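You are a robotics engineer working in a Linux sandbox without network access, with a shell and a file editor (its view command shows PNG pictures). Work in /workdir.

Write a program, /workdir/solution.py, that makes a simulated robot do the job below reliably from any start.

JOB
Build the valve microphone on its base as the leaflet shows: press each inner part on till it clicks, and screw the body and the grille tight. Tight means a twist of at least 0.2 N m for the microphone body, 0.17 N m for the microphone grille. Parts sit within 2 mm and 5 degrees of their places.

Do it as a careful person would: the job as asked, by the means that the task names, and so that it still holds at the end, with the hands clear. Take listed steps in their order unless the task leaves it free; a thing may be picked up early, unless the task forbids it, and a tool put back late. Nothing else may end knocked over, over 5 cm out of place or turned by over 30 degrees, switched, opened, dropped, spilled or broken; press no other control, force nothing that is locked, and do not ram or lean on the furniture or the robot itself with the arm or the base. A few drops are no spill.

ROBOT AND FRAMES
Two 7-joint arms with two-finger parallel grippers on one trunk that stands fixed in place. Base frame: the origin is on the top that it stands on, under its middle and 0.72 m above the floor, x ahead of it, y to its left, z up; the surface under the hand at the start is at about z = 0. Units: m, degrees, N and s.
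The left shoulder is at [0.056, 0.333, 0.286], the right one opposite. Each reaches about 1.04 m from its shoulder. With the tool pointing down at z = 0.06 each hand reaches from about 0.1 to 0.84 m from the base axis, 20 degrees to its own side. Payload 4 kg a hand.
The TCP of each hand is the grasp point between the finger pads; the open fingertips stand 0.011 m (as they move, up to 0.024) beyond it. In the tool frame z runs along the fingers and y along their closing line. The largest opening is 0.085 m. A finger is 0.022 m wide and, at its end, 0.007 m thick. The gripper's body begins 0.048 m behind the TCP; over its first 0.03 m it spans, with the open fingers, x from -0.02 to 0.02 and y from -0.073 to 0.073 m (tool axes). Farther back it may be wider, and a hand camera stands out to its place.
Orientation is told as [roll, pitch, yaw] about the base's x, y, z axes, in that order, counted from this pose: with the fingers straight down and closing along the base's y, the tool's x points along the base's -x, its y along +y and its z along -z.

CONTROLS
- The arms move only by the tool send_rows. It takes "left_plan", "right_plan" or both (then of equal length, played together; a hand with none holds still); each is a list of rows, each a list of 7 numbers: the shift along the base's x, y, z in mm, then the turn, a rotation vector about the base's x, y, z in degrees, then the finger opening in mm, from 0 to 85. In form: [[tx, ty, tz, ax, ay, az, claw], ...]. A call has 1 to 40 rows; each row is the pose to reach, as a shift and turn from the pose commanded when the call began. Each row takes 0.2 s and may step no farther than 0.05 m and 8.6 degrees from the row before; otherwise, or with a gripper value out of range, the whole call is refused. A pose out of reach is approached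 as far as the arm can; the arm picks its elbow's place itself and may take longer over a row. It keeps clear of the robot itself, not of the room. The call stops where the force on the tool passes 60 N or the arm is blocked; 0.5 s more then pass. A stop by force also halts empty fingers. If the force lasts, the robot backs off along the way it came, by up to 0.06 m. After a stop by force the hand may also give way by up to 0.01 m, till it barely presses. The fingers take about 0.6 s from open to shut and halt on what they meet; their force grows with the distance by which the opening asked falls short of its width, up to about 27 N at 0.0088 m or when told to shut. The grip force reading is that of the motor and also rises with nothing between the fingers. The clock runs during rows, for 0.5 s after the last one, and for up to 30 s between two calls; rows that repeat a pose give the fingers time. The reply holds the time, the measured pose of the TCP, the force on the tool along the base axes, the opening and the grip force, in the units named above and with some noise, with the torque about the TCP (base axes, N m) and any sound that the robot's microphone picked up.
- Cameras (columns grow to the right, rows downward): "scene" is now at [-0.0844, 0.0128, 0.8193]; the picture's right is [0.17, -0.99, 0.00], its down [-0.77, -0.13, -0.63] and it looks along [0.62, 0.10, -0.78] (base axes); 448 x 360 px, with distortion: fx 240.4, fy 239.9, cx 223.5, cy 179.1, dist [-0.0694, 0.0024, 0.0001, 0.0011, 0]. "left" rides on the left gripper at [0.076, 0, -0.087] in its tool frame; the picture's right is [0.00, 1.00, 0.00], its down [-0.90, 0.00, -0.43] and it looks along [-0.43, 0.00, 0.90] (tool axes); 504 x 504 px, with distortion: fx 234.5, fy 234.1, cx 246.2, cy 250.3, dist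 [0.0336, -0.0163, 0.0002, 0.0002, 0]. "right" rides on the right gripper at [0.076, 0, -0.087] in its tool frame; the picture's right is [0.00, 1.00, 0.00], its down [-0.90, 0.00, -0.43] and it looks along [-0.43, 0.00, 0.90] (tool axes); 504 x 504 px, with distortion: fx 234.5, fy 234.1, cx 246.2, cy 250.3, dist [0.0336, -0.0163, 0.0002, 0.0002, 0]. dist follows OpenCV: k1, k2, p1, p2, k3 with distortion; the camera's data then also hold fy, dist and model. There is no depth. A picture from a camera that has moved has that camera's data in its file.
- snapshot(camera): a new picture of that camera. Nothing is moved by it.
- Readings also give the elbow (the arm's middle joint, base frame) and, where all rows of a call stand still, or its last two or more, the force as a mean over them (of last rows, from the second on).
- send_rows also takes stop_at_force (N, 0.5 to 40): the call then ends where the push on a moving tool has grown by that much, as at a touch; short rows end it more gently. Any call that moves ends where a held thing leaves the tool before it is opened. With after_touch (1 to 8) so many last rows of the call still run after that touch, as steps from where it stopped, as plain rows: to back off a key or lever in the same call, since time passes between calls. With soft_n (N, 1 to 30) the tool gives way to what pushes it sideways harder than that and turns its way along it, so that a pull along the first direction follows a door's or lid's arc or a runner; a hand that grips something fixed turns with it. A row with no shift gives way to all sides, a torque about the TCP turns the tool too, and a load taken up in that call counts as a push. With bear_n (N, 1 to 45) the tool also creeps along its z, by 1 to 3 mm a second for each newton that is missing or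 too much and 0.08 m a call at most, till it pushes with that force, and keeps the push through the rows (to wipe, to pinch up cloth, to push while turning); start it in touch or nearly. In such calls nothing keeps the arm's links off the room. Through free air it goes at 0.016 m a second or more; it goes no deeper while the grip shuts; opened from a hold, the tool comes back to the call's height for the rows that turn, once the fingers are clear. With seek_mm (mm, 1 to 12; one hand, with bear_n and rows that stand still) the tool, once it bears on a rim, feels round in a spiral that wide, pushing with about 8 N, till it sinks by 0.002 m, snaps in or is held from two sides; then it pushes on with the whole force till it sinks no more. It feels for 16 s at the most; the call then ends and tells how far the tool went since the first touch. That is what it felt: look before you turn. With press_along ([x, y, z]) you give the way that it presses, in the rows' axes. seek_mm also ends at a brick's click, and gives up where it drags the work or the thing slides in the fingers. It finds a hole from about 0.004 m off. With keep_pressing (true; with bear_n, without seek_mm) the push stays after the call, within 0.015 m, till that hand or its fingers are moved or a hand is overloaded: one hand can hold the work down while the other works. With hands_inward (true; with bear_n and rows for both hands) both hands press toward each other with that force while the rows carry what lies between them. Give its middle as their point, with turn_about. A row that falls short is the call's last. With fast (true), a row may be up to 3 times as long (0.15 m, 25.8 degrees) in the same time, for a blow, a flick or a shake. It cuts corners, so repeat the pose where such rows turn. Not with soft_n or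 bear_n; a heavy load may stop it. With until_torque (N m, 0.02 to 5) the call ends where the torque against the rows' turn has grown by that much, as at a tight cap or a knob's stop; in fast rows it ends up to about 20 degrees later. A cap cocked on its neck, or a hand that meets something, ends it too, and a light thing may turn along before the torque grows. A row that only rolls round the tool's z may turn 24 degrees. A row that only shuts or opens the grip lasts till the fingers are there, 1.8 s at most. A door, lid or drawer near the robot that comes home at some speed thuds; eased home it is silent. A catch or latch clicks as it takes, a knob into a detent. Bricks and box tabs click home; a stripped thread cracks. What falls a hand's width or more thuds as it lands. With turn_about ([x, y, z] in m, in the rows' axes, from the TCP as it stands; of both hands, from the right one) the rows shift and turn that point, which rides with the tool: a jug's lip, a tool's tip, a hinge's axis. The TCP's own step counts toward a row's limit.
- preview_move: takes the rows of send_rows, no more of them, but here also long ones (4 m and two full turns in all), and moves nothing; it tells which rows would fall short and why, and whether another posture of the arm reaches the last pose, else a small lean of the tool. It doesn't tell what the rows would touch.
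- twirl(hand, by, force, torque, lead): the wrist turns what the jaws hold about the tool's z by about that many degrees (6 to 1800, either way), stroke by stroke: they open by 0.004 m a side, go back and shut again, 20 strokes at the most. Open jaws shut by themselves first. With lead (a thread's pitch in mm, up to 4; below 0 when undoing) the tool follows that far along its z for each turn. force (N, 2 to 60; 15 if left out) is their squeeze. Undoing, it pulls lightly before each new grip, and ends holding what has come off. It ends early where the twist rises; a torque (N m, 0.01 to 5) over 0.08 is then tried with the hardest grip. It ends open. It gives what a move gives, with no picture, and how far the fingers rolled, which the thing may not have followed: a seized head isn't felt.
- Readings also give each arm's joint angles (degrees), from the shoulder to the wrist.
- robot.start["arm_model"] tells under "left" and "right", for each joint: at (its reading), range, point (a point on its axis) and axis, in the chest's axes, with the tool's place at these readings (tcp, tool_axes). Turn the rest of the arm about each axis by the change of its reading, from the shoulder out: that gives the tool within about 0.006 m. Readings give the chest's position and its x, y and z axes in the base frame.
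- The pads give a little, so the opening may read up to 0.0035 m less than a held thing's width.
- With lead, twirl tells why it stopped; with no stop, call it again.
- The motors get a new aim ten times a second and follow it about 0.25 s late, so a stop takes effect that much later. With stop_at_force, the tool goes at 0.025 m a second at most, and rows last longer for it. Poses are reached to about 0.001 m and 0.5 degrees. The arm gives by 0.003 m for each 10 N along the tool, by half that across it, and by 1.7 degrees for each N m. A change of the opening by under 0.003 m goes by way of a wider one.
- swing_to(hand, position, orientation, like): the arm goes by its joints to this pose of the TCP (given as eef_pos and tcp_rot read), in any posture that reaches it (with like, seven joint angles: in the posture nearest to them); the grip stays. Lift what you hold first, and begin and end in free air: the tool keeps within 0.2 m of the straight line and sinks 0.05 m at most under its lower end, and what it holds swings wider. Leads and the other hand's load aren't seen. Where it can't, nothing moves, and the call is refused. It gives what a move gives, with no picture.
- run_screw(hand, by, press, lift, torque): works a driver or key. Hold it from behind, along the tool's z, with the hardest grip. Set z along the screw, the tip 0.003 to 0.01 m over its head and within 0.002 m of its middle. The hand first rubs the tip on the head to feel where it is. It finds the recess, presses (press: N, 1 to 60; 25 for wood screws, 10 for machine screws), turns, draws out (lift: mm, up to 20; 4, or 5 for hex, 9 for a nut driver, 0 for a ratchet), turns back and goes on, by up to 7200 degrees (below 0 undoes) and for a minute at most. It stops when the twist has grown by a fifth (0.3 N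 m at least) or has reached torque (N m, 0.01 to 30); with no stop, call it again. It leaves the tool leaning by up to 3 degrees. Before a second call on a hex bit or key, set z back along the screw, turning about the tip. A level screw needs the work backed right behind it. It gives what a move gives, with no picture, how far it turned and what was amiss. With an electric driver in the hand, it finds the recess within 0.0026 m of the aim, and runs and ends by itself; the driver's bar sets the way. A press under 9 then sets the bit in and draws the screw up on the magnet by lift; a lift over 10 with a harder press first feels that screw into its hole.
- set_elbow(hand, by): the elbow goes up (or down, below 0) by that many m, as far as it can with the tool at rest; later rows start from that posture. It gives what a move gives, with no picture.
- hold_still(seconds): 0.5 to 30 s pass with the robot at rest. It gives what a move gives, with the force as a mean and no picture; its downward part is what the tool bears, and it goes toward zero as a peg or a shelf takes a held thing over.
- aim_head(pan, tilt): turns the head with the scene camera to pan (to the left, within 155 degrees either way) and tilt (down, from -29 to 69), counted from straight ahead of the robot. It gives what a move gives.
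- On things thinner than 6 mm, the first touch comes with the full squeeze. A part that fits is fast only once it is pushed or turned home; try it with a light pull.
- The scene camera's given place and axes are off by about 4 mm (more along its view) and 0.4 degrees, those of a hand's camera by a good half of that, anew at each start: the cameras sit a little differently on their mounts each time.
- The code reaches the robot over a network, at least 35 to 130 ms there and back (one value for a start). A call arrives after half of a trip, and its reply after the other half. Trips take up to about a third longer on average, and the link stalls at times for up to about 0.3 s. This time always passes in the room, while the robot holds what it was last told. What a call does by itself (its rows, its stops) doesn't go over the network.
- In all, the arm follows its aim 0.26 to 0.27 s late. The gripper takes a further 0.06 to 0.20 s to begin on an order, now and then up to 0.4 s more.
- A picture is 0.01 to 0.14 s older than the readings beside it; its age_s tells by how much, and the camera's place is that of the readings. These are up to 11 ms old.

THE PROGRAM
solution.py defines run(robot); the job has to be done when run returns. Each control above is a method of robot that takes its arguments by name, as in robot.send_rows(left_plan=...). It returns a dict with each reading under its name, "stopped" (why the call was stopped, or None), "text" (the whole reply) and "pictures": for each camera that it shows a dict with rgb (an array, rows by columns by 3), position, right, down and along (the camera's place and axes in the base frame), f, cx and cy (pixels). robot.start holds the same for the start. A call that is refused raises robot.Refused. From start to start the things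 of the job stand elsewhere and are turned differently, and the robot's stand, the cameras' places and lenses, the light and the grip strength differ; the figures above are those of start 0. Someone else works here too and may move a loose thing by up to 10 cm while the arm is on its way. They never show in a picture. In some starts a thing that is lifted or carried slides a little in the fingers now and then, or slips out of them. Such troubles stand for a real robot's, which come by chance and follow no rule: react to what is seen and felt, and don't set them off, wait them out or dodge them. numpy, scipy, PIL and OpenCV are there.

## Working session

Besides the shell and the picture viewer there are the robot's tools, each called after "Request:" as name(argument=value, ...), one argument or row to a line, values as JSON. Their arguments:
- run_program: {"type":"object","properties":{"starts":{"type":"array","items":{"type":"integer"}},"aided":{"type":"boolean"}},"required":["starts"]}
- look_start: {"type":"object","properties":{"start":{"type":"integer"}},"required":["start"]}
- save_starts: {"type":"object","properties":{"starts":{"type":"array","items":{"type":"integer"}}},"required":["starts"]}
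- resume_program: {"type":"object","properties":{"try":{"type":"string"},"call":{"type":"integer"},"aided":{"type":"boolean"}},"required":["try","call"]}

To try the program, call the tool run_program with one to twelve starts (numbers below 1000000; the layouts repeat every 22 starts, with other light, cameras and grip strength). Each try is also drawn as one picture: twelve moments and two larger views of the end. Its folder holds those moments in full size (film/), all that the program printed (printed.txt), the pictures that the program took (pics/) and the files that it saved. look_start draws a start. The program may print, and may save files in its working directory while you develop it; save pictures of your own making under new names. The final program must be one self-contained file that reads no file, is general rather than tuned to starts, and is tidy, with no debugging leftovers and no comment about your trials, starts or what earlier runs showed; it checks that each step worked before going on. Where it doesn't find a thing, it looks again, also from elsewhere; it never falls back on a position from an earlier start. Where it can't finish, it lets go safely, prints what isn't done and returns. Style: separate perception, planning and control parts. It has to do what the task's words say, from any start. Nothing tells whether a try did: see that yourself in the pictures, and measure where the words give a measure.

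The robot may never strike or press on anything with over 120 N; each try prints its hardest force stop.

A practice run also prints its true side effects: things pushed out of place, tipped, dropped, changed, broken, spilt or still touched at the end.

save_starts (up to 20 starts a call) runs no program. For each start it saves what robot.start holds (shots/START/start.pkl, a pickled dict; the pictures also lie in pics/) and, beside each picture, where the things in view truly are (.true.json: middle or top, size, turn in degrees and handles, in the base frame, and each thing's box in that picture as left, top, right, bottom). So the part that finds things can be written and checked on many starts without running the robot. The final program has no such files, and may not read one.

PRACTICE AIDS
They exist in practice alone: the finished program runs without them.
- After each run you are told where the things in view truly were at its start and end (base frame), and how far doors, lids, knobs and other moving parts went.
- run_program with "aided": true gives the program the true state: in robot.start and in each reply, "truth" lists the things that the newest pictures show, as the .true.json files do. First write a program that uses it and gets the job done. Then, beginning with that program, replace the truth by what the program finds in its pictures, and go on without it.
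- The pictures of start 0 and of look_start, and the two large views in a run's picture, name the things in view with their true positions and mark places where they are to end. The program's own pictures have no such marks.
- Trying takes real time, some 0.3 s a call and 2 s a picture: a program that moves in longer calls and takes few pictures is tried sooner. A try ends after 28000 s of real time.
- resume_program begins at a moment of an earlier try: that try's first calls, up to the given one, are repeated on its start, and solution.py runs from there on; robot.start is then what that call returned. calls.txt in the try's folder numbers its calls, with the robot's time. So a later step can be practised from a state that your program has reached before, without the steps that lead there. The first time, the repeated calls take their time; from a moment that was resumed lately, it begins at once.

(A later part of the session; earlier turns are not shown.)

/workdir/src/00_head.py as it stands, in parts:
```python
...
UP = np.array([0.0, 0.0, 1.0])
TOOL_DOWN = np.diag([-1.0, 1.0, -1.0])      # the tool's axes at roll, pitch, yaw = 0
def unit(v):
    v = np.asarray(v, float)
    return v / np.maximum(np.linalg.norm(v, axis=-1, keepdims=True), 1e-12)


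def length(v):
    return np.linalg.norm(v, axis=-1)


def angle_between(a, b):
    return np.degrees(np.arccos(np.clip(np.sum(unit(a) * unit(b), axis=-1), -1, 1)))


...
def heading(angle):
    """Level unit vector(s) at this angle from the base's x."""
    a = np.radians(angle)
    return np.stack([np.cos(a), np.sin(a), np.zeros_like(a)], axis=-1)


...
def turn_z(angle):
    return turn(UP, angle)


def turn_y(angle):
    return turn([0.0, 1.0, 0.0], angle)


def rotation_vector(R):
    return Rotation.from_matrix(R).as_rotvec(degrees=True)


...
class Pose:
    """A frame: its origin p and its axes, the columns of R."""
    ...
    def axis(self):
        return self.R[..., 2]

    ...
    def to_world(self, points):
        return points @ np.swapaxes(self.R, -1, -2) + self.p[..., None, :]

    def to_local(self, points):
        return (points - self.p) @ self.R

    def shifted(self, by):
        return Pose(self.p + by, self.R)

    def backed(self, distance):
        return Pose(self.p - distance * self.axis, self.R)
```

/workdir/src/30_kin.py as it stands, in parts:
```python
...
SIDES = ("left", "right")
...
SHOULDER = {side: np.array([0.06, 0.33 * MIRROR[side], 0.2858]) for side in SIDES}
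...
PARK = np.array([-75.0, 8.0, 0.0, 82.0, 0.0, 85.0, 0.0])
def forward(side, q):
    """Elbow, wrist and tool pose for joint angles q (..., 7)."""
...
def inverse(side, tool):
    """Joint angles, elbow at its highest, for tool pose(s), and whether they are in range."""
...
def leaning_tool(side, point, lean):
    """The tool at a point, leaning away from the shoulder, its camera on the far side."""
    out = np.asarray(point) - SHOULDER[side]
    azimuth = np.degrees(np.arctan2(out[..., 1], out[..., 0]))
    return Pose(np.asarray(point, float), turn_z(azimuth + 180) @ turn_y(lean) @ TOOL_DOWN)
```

View /workdir/view/m.png

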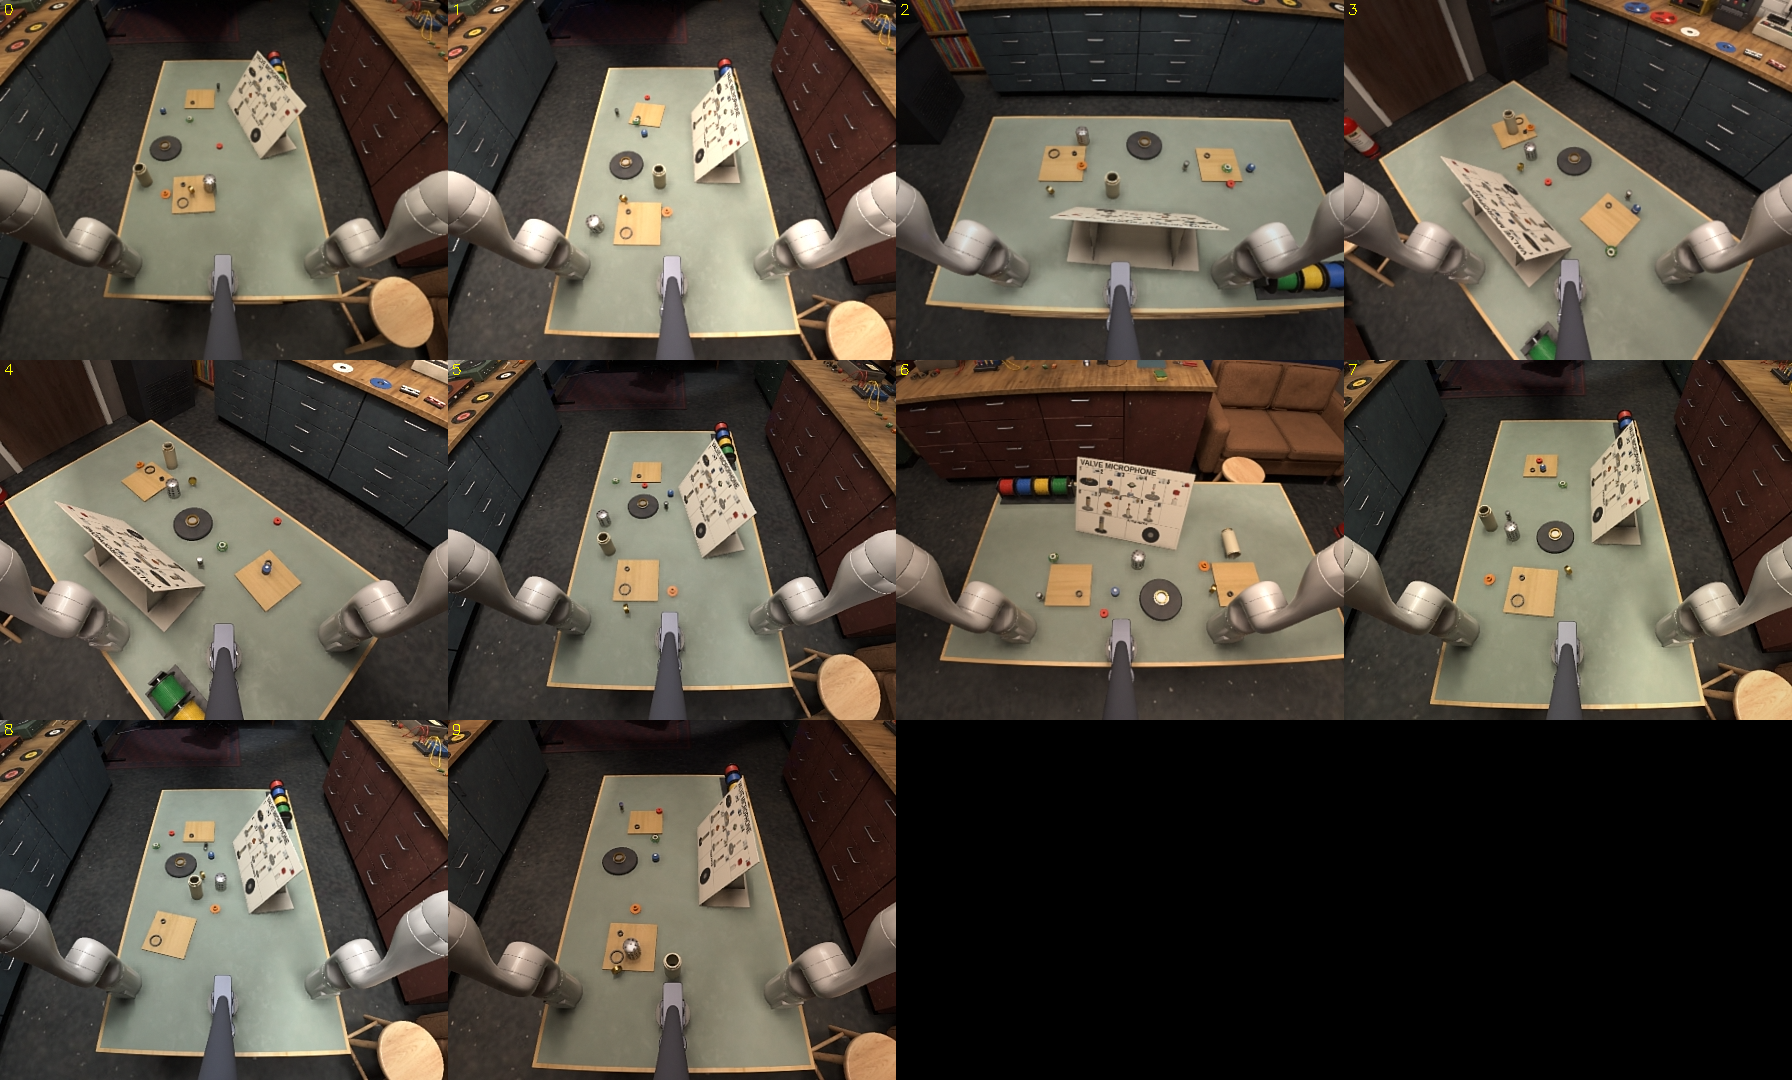

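```bash
cd /workdir; cat > src/10_models.py <<'E'
# =====================================================================================
# The parts, as the leaflet shows them
# =====================================================================================


@dataclass(frozen=True)
class Part:
    """A part. Its frame has its origin in the middle of its bottom and z along its axis."""
    name: str
    radius: float
    height: float
    grip_width: float       # of the section by which it is held for mounting
    grip_tip: float         # the fingertips' height above its bottom in that grip
    waist: tuple            # heights between which it is widest
    entry: float            # its bottom's height where it meets the rim of its seat
    seat: float             # its bottom's height when it is home
    torque: float = 0.0     # the twist to screw it on with; none if it is pressed on
    round: bool = True

    @property
    def top(self):
        return self.seat + self.height

    def middle(self, pose):
        return pose.p + pose.axis * self.height / 2


BASE = Part("microphone base", 0.075, 0.035, 0.0, 0.0, (0.0, 0.014), 0.0, 0.0)
TRANSFORMER = Part("output transformer", 0.015, 0.033, 0.030, 0.015, (0.0, 0.026), 0.035, 0.025)
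CIRCUIT = Part("round circuit board", 0.0205, 0.020, 0.023, 0.0125, (0.008, 0.010), 0.058, 0.051)
VALVE = Part("microphone valve", 0.0105, 0.053, 0.021, 0.028, (0.010, 0.046), 0.071, 0.065)
DAMPER = Part("valve damper", 0.0145, 0.015, 0.029, 0.004, (0.0, 0.015), 0.118, 0.106)
BODY = Part("microphone body", 0.026, 0.113, 0.052, 0.068, (0.0, 0.103), 0.035, 0.025, 0.30)
MOUNT = Part("capsule mount", 0.0205, 0.021, 0.019, 0.0135, (0.006, 0.011), 0.138, 0.132)
CAPSULE = Part("microphone capsule", 0.017, 0.048, 0.012, 0.022, (0.029, 0.033), 0.153, 0.145,
               round=False)
GRILLE = Part("microphone grille", 0.026, 0.074, 0.052, 0.039, (0.0, 0.060), 0.138, 0.129, 0.26)
ORDER = (TRANSFORMER, CIRCUIT, VALVE, DAMPER, BODY, MOUNT, CAPSULE, GRILLE)

THREAD_PITCH = 0.0015
BOARD_TOP = 0.009

# The leaflet's frame: origin in the middle of the card's lower edge, x the way it faces.
LEAFLET_WIDTH, LEAFLET_HEIGHT, LEAFLET_LEAN, LEAFLET_DEPTH = 0.42, 0.265, 0.135, 0.193


@dataclass
class World:
    """What is known of the table."""
    leaflet: Pose = None
    places: dict = field(default_factory=dict)      # the base and the loose parts -> Pose
    mounted: list = field(default_factory=list)

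    @property
    def loose(self):
        return [part for part in ORDER if part not in self.mounted]

    @property
    def stack_top(self):
        return max(part.top for part in [BASE] + self.mounted)


E
cat > src/35_plan.py <<'E'


# =====================================================================================
# Planning: clearance
# =====================================================================================

WIDE_OPEN = 0.085
CAMERA_AT = np.array([0.076, 0.0, -0.087])
CAMERA_AXES = turn_y(-25.5) @ turn_z(90.0)      # right, down, along in the tool's frame
TRUNK = (((0.0, 0.0, 0.0), (0.0, 0.0, 0.24), 0.06), ((0.0, 0.0, 0.2), (-0.1, 0.0, 0.82), 0.045),
         ((-0.1, 0.0, 0.74), (-0.1, 0.0, 0.92), 0.09))


def finger_reach(opening):
    """How far the fingertips stand beyond the TCP."""
    return float(np.interp(opening, [0.0, 0.03, 0.052, 0.07, 0.085],
                           [0.0241, 0.0237, 0.0205, 0.016, 0.0109]))


def hand_balls(opening, shuts_to=None):
    """Balls (x, y, z, radius) in the tool's frame that cover the hand."""
    tip, y = finger_reach(opening if shuts_to is None else shuts_to), opening / 2
    finger = [(x, y + out, tip, 0.0) for x in (-0.011, 0.011) for out in (0.0, 0.007)]
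    finger += [(x, y + 0.004, tip - back, 0.004) for x in (-0.007, 0.0, 0.007)
               for back in (0.004, 0.012)]
    finger += [(x, y + 0.007, tip - 0.024, 0.007) for x in (-0.005, 0.005)]
    finger += [(0.0, y + 0.013, tip - 0.038, 0.013), (0.0, y + 0.017, tip - 0.056, 0.017),
               (0.0, min(y + 0.02, 0.054), -0.066, 0.021), (0.0, 0.018, -0.07, 0.022)]
    rest = [(0.0, 0.0, -0.10, 0.041), (0.0, 0.0, -0.14, 0.045), (0.0, 0.0, -0.19, 0.05),
            (0.0, 0.0, -0.25, 0.052), (0.076, 0.0, -0.095, 0.024), (0.05, 0.0, -0.115, 0.02)]
    return np.concatenate([finger, np.array(finger) * [1, -1, 1, 1], rest])


def load_balls(part, hold):
    """Balls that cover a part held with the tool at the pose hold in the part's frame."""
    heights = np.linspace(0.0, part.height, 2 + int(part.height / 0.025))
    ring = part.radius * heading(np.arange(0.0, 360.0, 45.0))
    points = (ring[None] + heights[:, None, None] * UP).reshape(-1, 3)
    return np.c_[hold.to_local(points), np.zeros(len(points))]


class Obstacles:
    """All that one arm has to keep clear of: cylinders, and the leaflet as a prism."""

    def __init__(self, world, side, without=()):
        other = SIDES[1 - SIDES.index(side)]
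        elbow, wrist, tool = forward(other, PARK)
        rods = list(TRUNK) + [(SHOULDER[s] * [1, 1, 0], SHOULDER[s] + 0.05 * UP, 0.052) for s in SIDES]
        rods += [(SHOULDER[other], elbow, 0.07), (elbow, wrist, 0.07), (wrist, tool.p, 0.10)]
        for part, pose in world.places.items():
            if part in without:
                continue
            if part is BASE:
                rods.append((pose.p, pose.p + BASE.waist[1] * UP, BASE.radius))
                rods.append((pose.p, pose.p + world.stack_top * UP, BODY.radius))
            else:
                rods.append((pose.p, pose.p + part.height * pose.axis, part.radius))
        self.start, end, self.radius = (np.array(column, float) for column in zip(*rods))
        self.axis, self.length = unit(end - self.start), length(end - self.start)
        self.leaflet = world.leaflet

    def distance(self, points):
        flat = points.reshape(-1, 3)
        along = flat @ self.axis.T - np.sum(self.start * self.axis, axis=1)
        square = (np.sum(flat ** 2, axis=1)[:, None] - 2 * flat @ self.start.T
                  + np.sum(self.start ** 2, axis=1))
        beside = np.sqrt(np.maximum(square - along ** 2, 0.0)) - self.radius
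        beyond = np.maximum(-along, along - self.length)
        gaps = np.where((beside > 0) & (beyond > 0), np.hypot(beside, beyond),
                        np.maximum(beside, beyond)).min(axis=1)
        if self.leaflet is not None:
            x, y, z = self.leaflet.to_local(flat).T
            front = unit([LEAFLET_HEIGHT, LEAFLET_LEAN])
            back = unit([-LEAFLET_HEIGHT, LEAFLET_DEPTH - LEAFLET_LEAN])
            faces = [front[0] * x + front[1] * z, back[0] * (x + LEAFLET_DEPTH) + back[1] * z,
                     np.abs(y) - LEAFLET_WIDTH / 2, z - LEAFLET_HEIGHT]
            gaps = np.minimum(gaps, np.max(faces, axis=0) - 0.005)
        return gaps.reshape(points.shape[:-1])

    def clearance(self, side, q, balls):
        """For postures q (n, 7): the least gap to any obstacle, and the lowest point's height."""
        elbow, wrist, tool = forward(side, q)
        upper = [SHOULDER[side] + share * (elbow - SHOULDER[side]) for share in (0.45, 0.65, 0.85)]
        lower = [elbow + share * (wrist - elbow) for share in (0.0, 0.25, 0.5, 0.75, 1.0)]
        points = np.concatenate([tool.to_world(balls[:, :3]), np.stack(upper + lower, axis=1)], axis=1)
        radii = np.r_[balls[:, 3], 0.055, 0.055, 0.06, 0.065, 0.06, 0.055, 0.052, 0.052]
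        return (self.distance(points) - radii).min(axis=1), (points[..., 2] - radii).min(axis=1)

    def in_sight(self, eye, point, width):
        line = np.linspace(eye, point + 0.03 * unit(eye - point), 25)
        return bool(np.all(self.distance(line) > width * np.linspace(0.0, 1.0, 25)))


# =====================================================================================
# Planning: paths, views and grasps
# =====================================================================================

JOINT_EFFORT = np.array([0.30, 0.28, 0.0, 0.20, 0.14, 0.16, 0.14]) / 5      # seconds a degree
TRAVEL_MARGIN = 0.025
APPROACH = 0.08         # the straight last stretch to a grasp
LIFT = 0.03             # the straight first stretch with a load, and the last one before setting it down
HOVER = 0.016           # a held part's height over the stack while the hand looks at the base


def effort(q0, q1):
    return length((q1 - q0) * JOINT_EFFORT)


def comfortable(side, tool):
    """Joint angles for tool pose(s), and whether they keep well away from the joints' limits."""
    q, ok = inverse(side, tool)
    return q, ok & (np.abs(q[..., 4]) < 80) & (np.abs(q[..., 6]) < 140) & (q[..., 3] > 14)


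def grid(*ranges):
    """All combinations of the values, one flat array for each range."""
    return [g.ravel().astype(float) for g in np.meshgrid(*ranges, indexing="ij")]


def azimuth_from(side, point):
    out = np.asarray(point) - SHOULDER[side]
    return np.degrees(np.arctan2(out[..., 1], out[..., 0]))


@dataclass
class Grasp:
    side: str
    hold: Pose              # the tool in the part's frame
    width: float
    opening: float
    cost: float
    spot: Pose = None       # where to stand the part, if it can't be mounted from this grasp


class Planner:
    def __init__(self, world, postures, seen_free):
        """postures() gives both arms' joint angles; seen_free(points) where pictures showed room."""
        self.world, self.postures, self.seen_free = world, postures, seen_free

    def travel_height(self, held=None):
        """The height above which nothing loose can be in the way, wherever it stands."""
        return max([0.05] + [part.height for part in self.world.loose if part is not held]) + 0.022

    def start_cost(self, side, q):
        """The effort to bring an arm to postures q, with that of parking the other one."""
        now = self.postures()
        other = SIDES[1 - SIDES.index(side)]
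        return effort(now[side], q) + effort(now[other], PARK)

    # ---- paths

    def path(self, side, start, goal, balls, held=None):
        """Postures from start to goal with free, straight ways between them; None if there are none."""
        obstacles = Obstacles(self.world, side, without=(held,))
        ends = np.array([start, goal])
        end_tools = forward(side, ends)[2]
        end_gaps, end_lows = obstacles.clearance(side, ends, balls)
        height = self.travel_height(held)

        def free(q):
            gap, low = obstacles.clearance(side, q, balls)
            away = forward(side, q)[2].p[:, None] - end_tools.p
            need_gap = np.min(end_gaps - 0.004 + 0.2 * length(away), axis=1)
            need_low = np.min(end_lows - 0.004 + 0.7 * length(away[..., :2]), axis=1)
            return (gap >= np.minimum(need_gap, TRAVEL_MARGIN)) & (low >= np.minimum(need_low, height))

        def way_is_free(a, b):
            return free(np.linspace(a, b, 6 + int(effort(a, b) * 12))).all()

        if way_is_free(start, goal):
            return [start, goal]
        vias = self._vias(side, end_tools, (start[6] + goal[6]) / 2)
        nodes = np.concatenate([ends, vias[free(vias)]])
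        to_goal, parents = effort(nodes, goal), {}
        queue = [(to_goal[0], 0.0, 0, 0)]
        for _ in range(6000):
            while queue and queue[0][2] in parents:
                heapq.heappop(queue)
            if not queue:
                break
            _, cost, node, parent = heapq.heappop(queue)
            if node and not way_is_free(nodes[parent], nodes[node]):
                continue
            parents[node] = parent
            if node == 1:
                chain = [1]
                while chain[-1]:
                    chain.append(parents[chain[-1]])
                return list(nodes[chain[::-1]])
            for i, step in enumerate(cost + 0.4 + effort(nodes[node], nodes)):
                if i not in parents:
                    heapq.heappush(queue, (step + 1.5 * to_goal[i], step, i, node))
        return None

    @staticmethod
    def _vias(side, end_tools, roll):
        """Postures to pass through: over and behind both ends, and all over the table."""
        azimuth, radius, z = grid(range(-120, 121, 15), (0.3, 0.44, 0.58, 0.72), (0.2, 0.29, 0.38, 0.46))
        points = SHOULDER[side] * [1, 1, 0] + radius[:, None] * heading(azimuth) + z[:, None] * UP
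        spread, ok = inverse(side, leaning_tool(side, points, np.interp(radius, (0.5, 0.72), (0, 30))))
        spread[:, 6] = roll
        vias = [spread[ok]]
        up, back = grid((0.0, 0.04, 0.08, 0.14, 0.22), (0.0, 0.05, 0.12))
        for tool in (end_tools[0], end_tools[1]):
            near = tool.p + up[:, None] * UP - back[:, None] * tool.axis
            q, ok = inverse(side, Pose(near, np.repeat(tool.R[None], len(near), axis=0)))
            vias.append(q[ok][1:])
        return np.concatenate(vias)

    # ---- views

    def views(self, point, size, sides=SIDES, target=None, seen_from=(), slant=42.0):
        """(side, posture) from which a hand camera sees a point, the best ones first.

        The line of sight is to have this slant, and to differ from the directions seen_from.
        """
        lean, roll, right, down, distance = grid(
            (-25, 0, 20, 40, 60), (-130, -85, -40, 0, 40, 85, 130), (-0.55, 0.0, 0.55),
            (-0.55, -0.1), (0.21, 0.25, 0.30, 0.38))
        rays = unit(np.stack([right, down, np.ones_like(down)], axis=-1)) @ CAMERA_AXES.T
        choices = []
        for side in sides:
            R = leaning_tool(side, point, lean).R @ turn_z(roll)
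            sight = -(R @ rays[..., None])[..., 0]
            eye = point + distance[:, None] * sight
            q, ok = comfortable(side, Pose(eye - R @ CAMERA_AT, R))
            cost = (0.25 * self.start_cost(side, q) + 14 * distance + 0.4 * np.hypot(right, down)
                    + np.abs(angle_between(sight, UP) - slant) / 12 + np.abs(q[:, 4]) / 60)
            for direction in seen_from:
                cost += np.maximum(50 - angle_between(sight, direction), 0) / 6
            obstacles = Obstacles(self.world, side, without=(target,))
            choices += [(cost[i], side, q[i], eye[i], obstacles) for i in np.flatnonzero(ok)]
        for _, side, q, eye, obstacles in sorted(choices, key=lambda choice: choice[0]):
            gap, low = Obstacles(self.world, side).clearance(side, q[None], hand_balls(WIDE_OPEN))
            if gap[0] > 0.03 and low[0] > self.travel_height() and obstacles.in_sight(eye, point, size):
                yield side, q

    # ---- grasps

    def mounting_turn(self, side, part, hold):
        """The part's upright pose on the base that suits this arm and hold best; None if none does."""
        base = self.world.places[BASE].p
        obstacles = Obstacles(self.world, side, without=(BASE, part))
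        balls = hand_balls(min(part.grip_width + 0.016, WIDE_OPEN))
        heights = np.linspace(part.seat, self.world.stack_top + HOVER + 0.02, 3)
        sweep = np.arange(-60.0, 61.0, 20.0) if part.torque else np.zeros(1)
        best, best_cost = None, np.inf
        for yaw in np.arange(0.0, 360.0, 15.0):
            z, extra = grid(heights, sweep)
            q, ok = inverse(side, Pose(base + z[:, None] * UP, turn_z(yaw + extra)) @ hold)
            if ok.all() and q[:, 3].min() > 14:
                gap = obstacles.clearance(side, q, balls)[0].min()
                cost = np.abs(q[:, 6]).max() / 90 + 100 * max(0.035 - gap, 0.0)
                if gap > -0.004 and cost < best_cost:
                    best, best_cost = Pose(base + part.seat * UP, turn_z(yaw)), cost
        return best

    def grasp(self, part, avoid=()):
        """The best grasp of a loose part: one to mount it from, else one to stand it up elsewhere."""
        pose = self.world.places[part]
        builders = [side for side in SIDES
                    if self.mounting_turn(side, part, self._holds_from_above(part)[0][0]) is not None]
        if pose.tilt < 4:
            for grasp in self._grasps(part, builders, *self._holds_from_above(part), avoid):
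                if grasp.cost < 12:
                    return grasp
                break
        above, aside = self._holds_from_above(part), self._holds_from_aside(part, pose)
        holds = Pose(np.concatenate([above[0].p, aside[0].p]), np.concatenate([above[0].R, aside[0].R]))
        spots, hopeless = self.free_spots(part, builders), set()
        for grasp in self._grasps(part, SIDES, holds, np.r_[above[1], aside[1]],
                                  np.r_[above[2], aside[2]], avoid):
            kind = (grasp.side, round(grasp.hold.p[2], 3), round(grasp.hold.R[2, 0], 2),
                    round(grasp.hold.R[2, 2], 2))
            if kind not in hopeless:
                grasp.spot = self.standing_place(part, grasp, spots)
                if grasp.spot is not None:
                    return grasp
                hopeless.add(kind)
        return None

    @staticmethod
    def _holds_from_above(part):
        """Holds along the part's axis, their widths and their costs."""
        yaws = np.arange(0.0, 360.0, 15.0 if part.round else 180.0)
        tcp = (part.grip_tip + finger_reach(part.grip_width)) * UP
        holds = Pose(np.tile(tcp, (len(yaws), 1)), turn_z(yaws) @ TOOL_DOWN)
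        return holds, np.full(len(yaws), part.grip_width), np.zeros(len(yaws))

    @staticmethod
    def _holds_from_aside(part, pose):
        """Holds of the part's waist with the fingers at a slant to its axis, their widths and costs."""
        low, high = part.waist
        heights = (low + high) / 2 + (high - low) * np.array([0.0, 0.22] if high - low > 0.01 else [0.0])
        up = pose.R[2]
        level = np.degrees(np.arctan2(up[1], up[0])) if part.round else 0.0
        yaw, slant, height, depth = grid(level + np.arange(0, 360, 15 if part.round else 90),
                                         (0, 15, -15, 30, -30, 45, -45, 60, -60, 70, -70, 90, -90),
                                         heights, (0.007, 0.011, 0.016, 0.022))
        width = np.where(part.round | (yaw % 180 == 90), 2 * part.radius, part.grip_width)
        R = turn_z(yaw) @ turn_y(slant) @ TOOL_DOWN
        reach = np.array([finger_reach(w) for w in width])
        holds = Pose(height[:, None] * UP - (reach - depth)[:, None] * R[..., 2], R)
        cost = (1.0 + (slant / 45) ** 2 + 150 * np.maximum(0.016 - depth, 0.0)
                + 40 * np.abs(height - heights[0]) + 12 * np.abs(R[..., 1] @ up))
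        return holds, width, cost

    def _grasps(self, part, sides, holds, widths, costs, avoid):
        """Those of the holds that an arm can take, the best ones first."""
        tools = self.world.places[part] @ holds
        queue, postures = [], {}
        for side in sides:
            stations = [tools, tools.backed(0.03), tools.backed(APPROACH), tools.shifted(LIFT * UP)]
            q, ok = zip(*(comfortable(side, station) for station in stations))
            postures[side] = np.stack(q, axis=1)
            cost = (costs + 0.15 * self.start_cost(side, q[2]) + (q[0][:, 6] / 110) ** 2
                    + (q[0][:, 4] / 55) ** 2 + (angle_between(tools.axis, -UP) / 45) ** 2
                    + np.maximum(35 - q[0][:, 3], 0) / 15)
            for old_side, old_R in avoid:
                if old_side == side:
                    cost += 4 * (length(rotation_vector(tools.R @ old_R.T)) < 25)
            queue += [(cost[i], False, side, i, 0.0) for i in np.flatnonzero(np.all(ok, axis=0))]
        heapq.heapify(queue)
        while queue:
            cost, checked, side, i, opening = heapq.heappop(queue)
            if checked:
                yield Grasp(side, holds[i], widths[i], opening, cost)
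                continue
            for room, extra in ((0.024, 0.0), (0.012, 1.0)):
                opening = min(widths[i] + room, WIDE_OPEN)
                penalty = self._tightness(part, side, postures[side][i], tools[i], opening, widths[i])
                if penalty is not None:
                    heapq.heappush(queue, (cost + extra + penalty, True, side, i, opening))

    def _tightness(self, part, side, postures, tool, opening, width):
        """A cost for how narrowly the hand fits into a grasp; None if it does not fit."""
        balls = hand_balls(opening, width)
        gap, low = Obstacles(self.world, side, without=(part,)).clearance(side, postures, balls)
        points = tool.to_world(balls[:, :3])
        pads = balls[:, 3] < 0.01
        if gap.min() < 0.002 or low.min() < 0.002 or not self._palm_is_clear(part, points[~pads], balls[~pads, 3]):
            return None
        tips = tool.to_world(np.concatenate([hand_balls(w, width)[pads, :3] for w in (opening, width + 0.008)]))
        unseen = 1.0 - np.mean(self.seen_free(tips - 0.001 * UP))
        return 150 * max(0.02 - gap.min(), 0.0) + 8 * unseen

    def _palm_is_clear(self, part, points, radii):
        x, y, z = self.world.places[part].to_local(points).T
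        beside, beyond = np.hypot(x, y) - part.radius, np.maximum(-z, z - part.height)
        return np.all(np.hypot(np.maximum(beside, 0), np.maximum(beyond, 0)) > radii - 0.002)

    def free_spots(self, part, builders):
        """Bare places on the table from which a part can be taken from above, the nearest first."""
        x, y = grid(np.arange(0.0, 0.8, 0.03), np.arange(-0.66, 0.67, 0.03))
        spots = np.stack([x, y, np.zeros_like(x)], axis=-1)
        reach = np.array([length((spots - SHOULDER[side])[:, :2]) for side in builders]).reshape(-1, len(x))
        spots = spots[np.any((reach > 0.33) & (reach < 0.66), axis=0)]
        obstacles = Obstacles(self.world, SIDES[0], without=(part,))
        gap = np.min([obstacles.distance(spots + z * UP) for z in (0.01, 0.1, 0.2)], axis=0)
        around = np.concatenate([r * heading(np.arange(0.0, 360.0, 30.0)) for r in (0.01, 0.03, 0.05)])
        bare = self.seen_free(spots[:, None] + around + 0.002 * UP).mean(axis=1)
        cost = (length(spots - self.world.places[part].p) + 0.5 * length(spots - self.world.places[BASE].p)
                + 5 * np.maximum(0.11 - gap, 0.0) + 3 * (1 - bare))
        good = (gap > 0.05) & (bare > 0.9)
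        return spots[good][np.argsort(cost[good])]

    def standing_place(self, part, grasp, spots):
        """An upright pose on one of the spots in which this grasp can set the part down."""
        obstacles = Obstacles(self.world, grasp.side, without=(part,))
        balls = hand_balls(grasp.opening, grasp.width)
        yaws = np.arange(0.0, 360.0, 15.0)
        for spot in spots[:150:2]:
            stands = Pose(np.tile(spot, (len(yaws), 1)), turn_z(yaws))
            tools = stands @ grasp.hold
            stations = [tools, tools.backed(0.03), tools.backed(APPROACH), tools.shifted(LIFT * UP)]
            q, ok = (np.stack(a, axis=1) for a in zip(*(comfortable(grasp.side, s) for s in stations)))
            strain = (q[:, 0, 6] / 110) ** 2 + (q[:, 0, 4] / 40) ** 2
            for i in sorted(np.flatnonzero(ok.all(axis=1) & (strain < 1.8)), key=strain.__getitem__)[:5]:
                gap, low = obstacles.clearance(grasp.side, q[i], balls)
                if low.min() < 0.003:
                    return None
                if gap.min() > TRAVEL_MARGIN:
                    return stands[i]
        return None
E
python - <<'E'
import re
s=open('/workdir/src/30_kin.py').read()
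print(s[-420:])
E
```

```text
 180 * flip)], axis=-1)
    return q, np.all((q > JOINT_LOW) & (q < JOINT_HIGH), axis=-1)


def leaning_tool(side, point, lean):
    """The tool at a point, leaning away from the shoulder, its camera on the far side."""
    out = np.asarray(point) - SHOULDER[side]
    azimuth = np.degrees(np.arctan2(out[..., 1], out[..., 0]))
    return Pose(np.asarray(point, float), turn_z(azimuth + 180) @ turn_y(lean) @ TOOL_DOWN)
```

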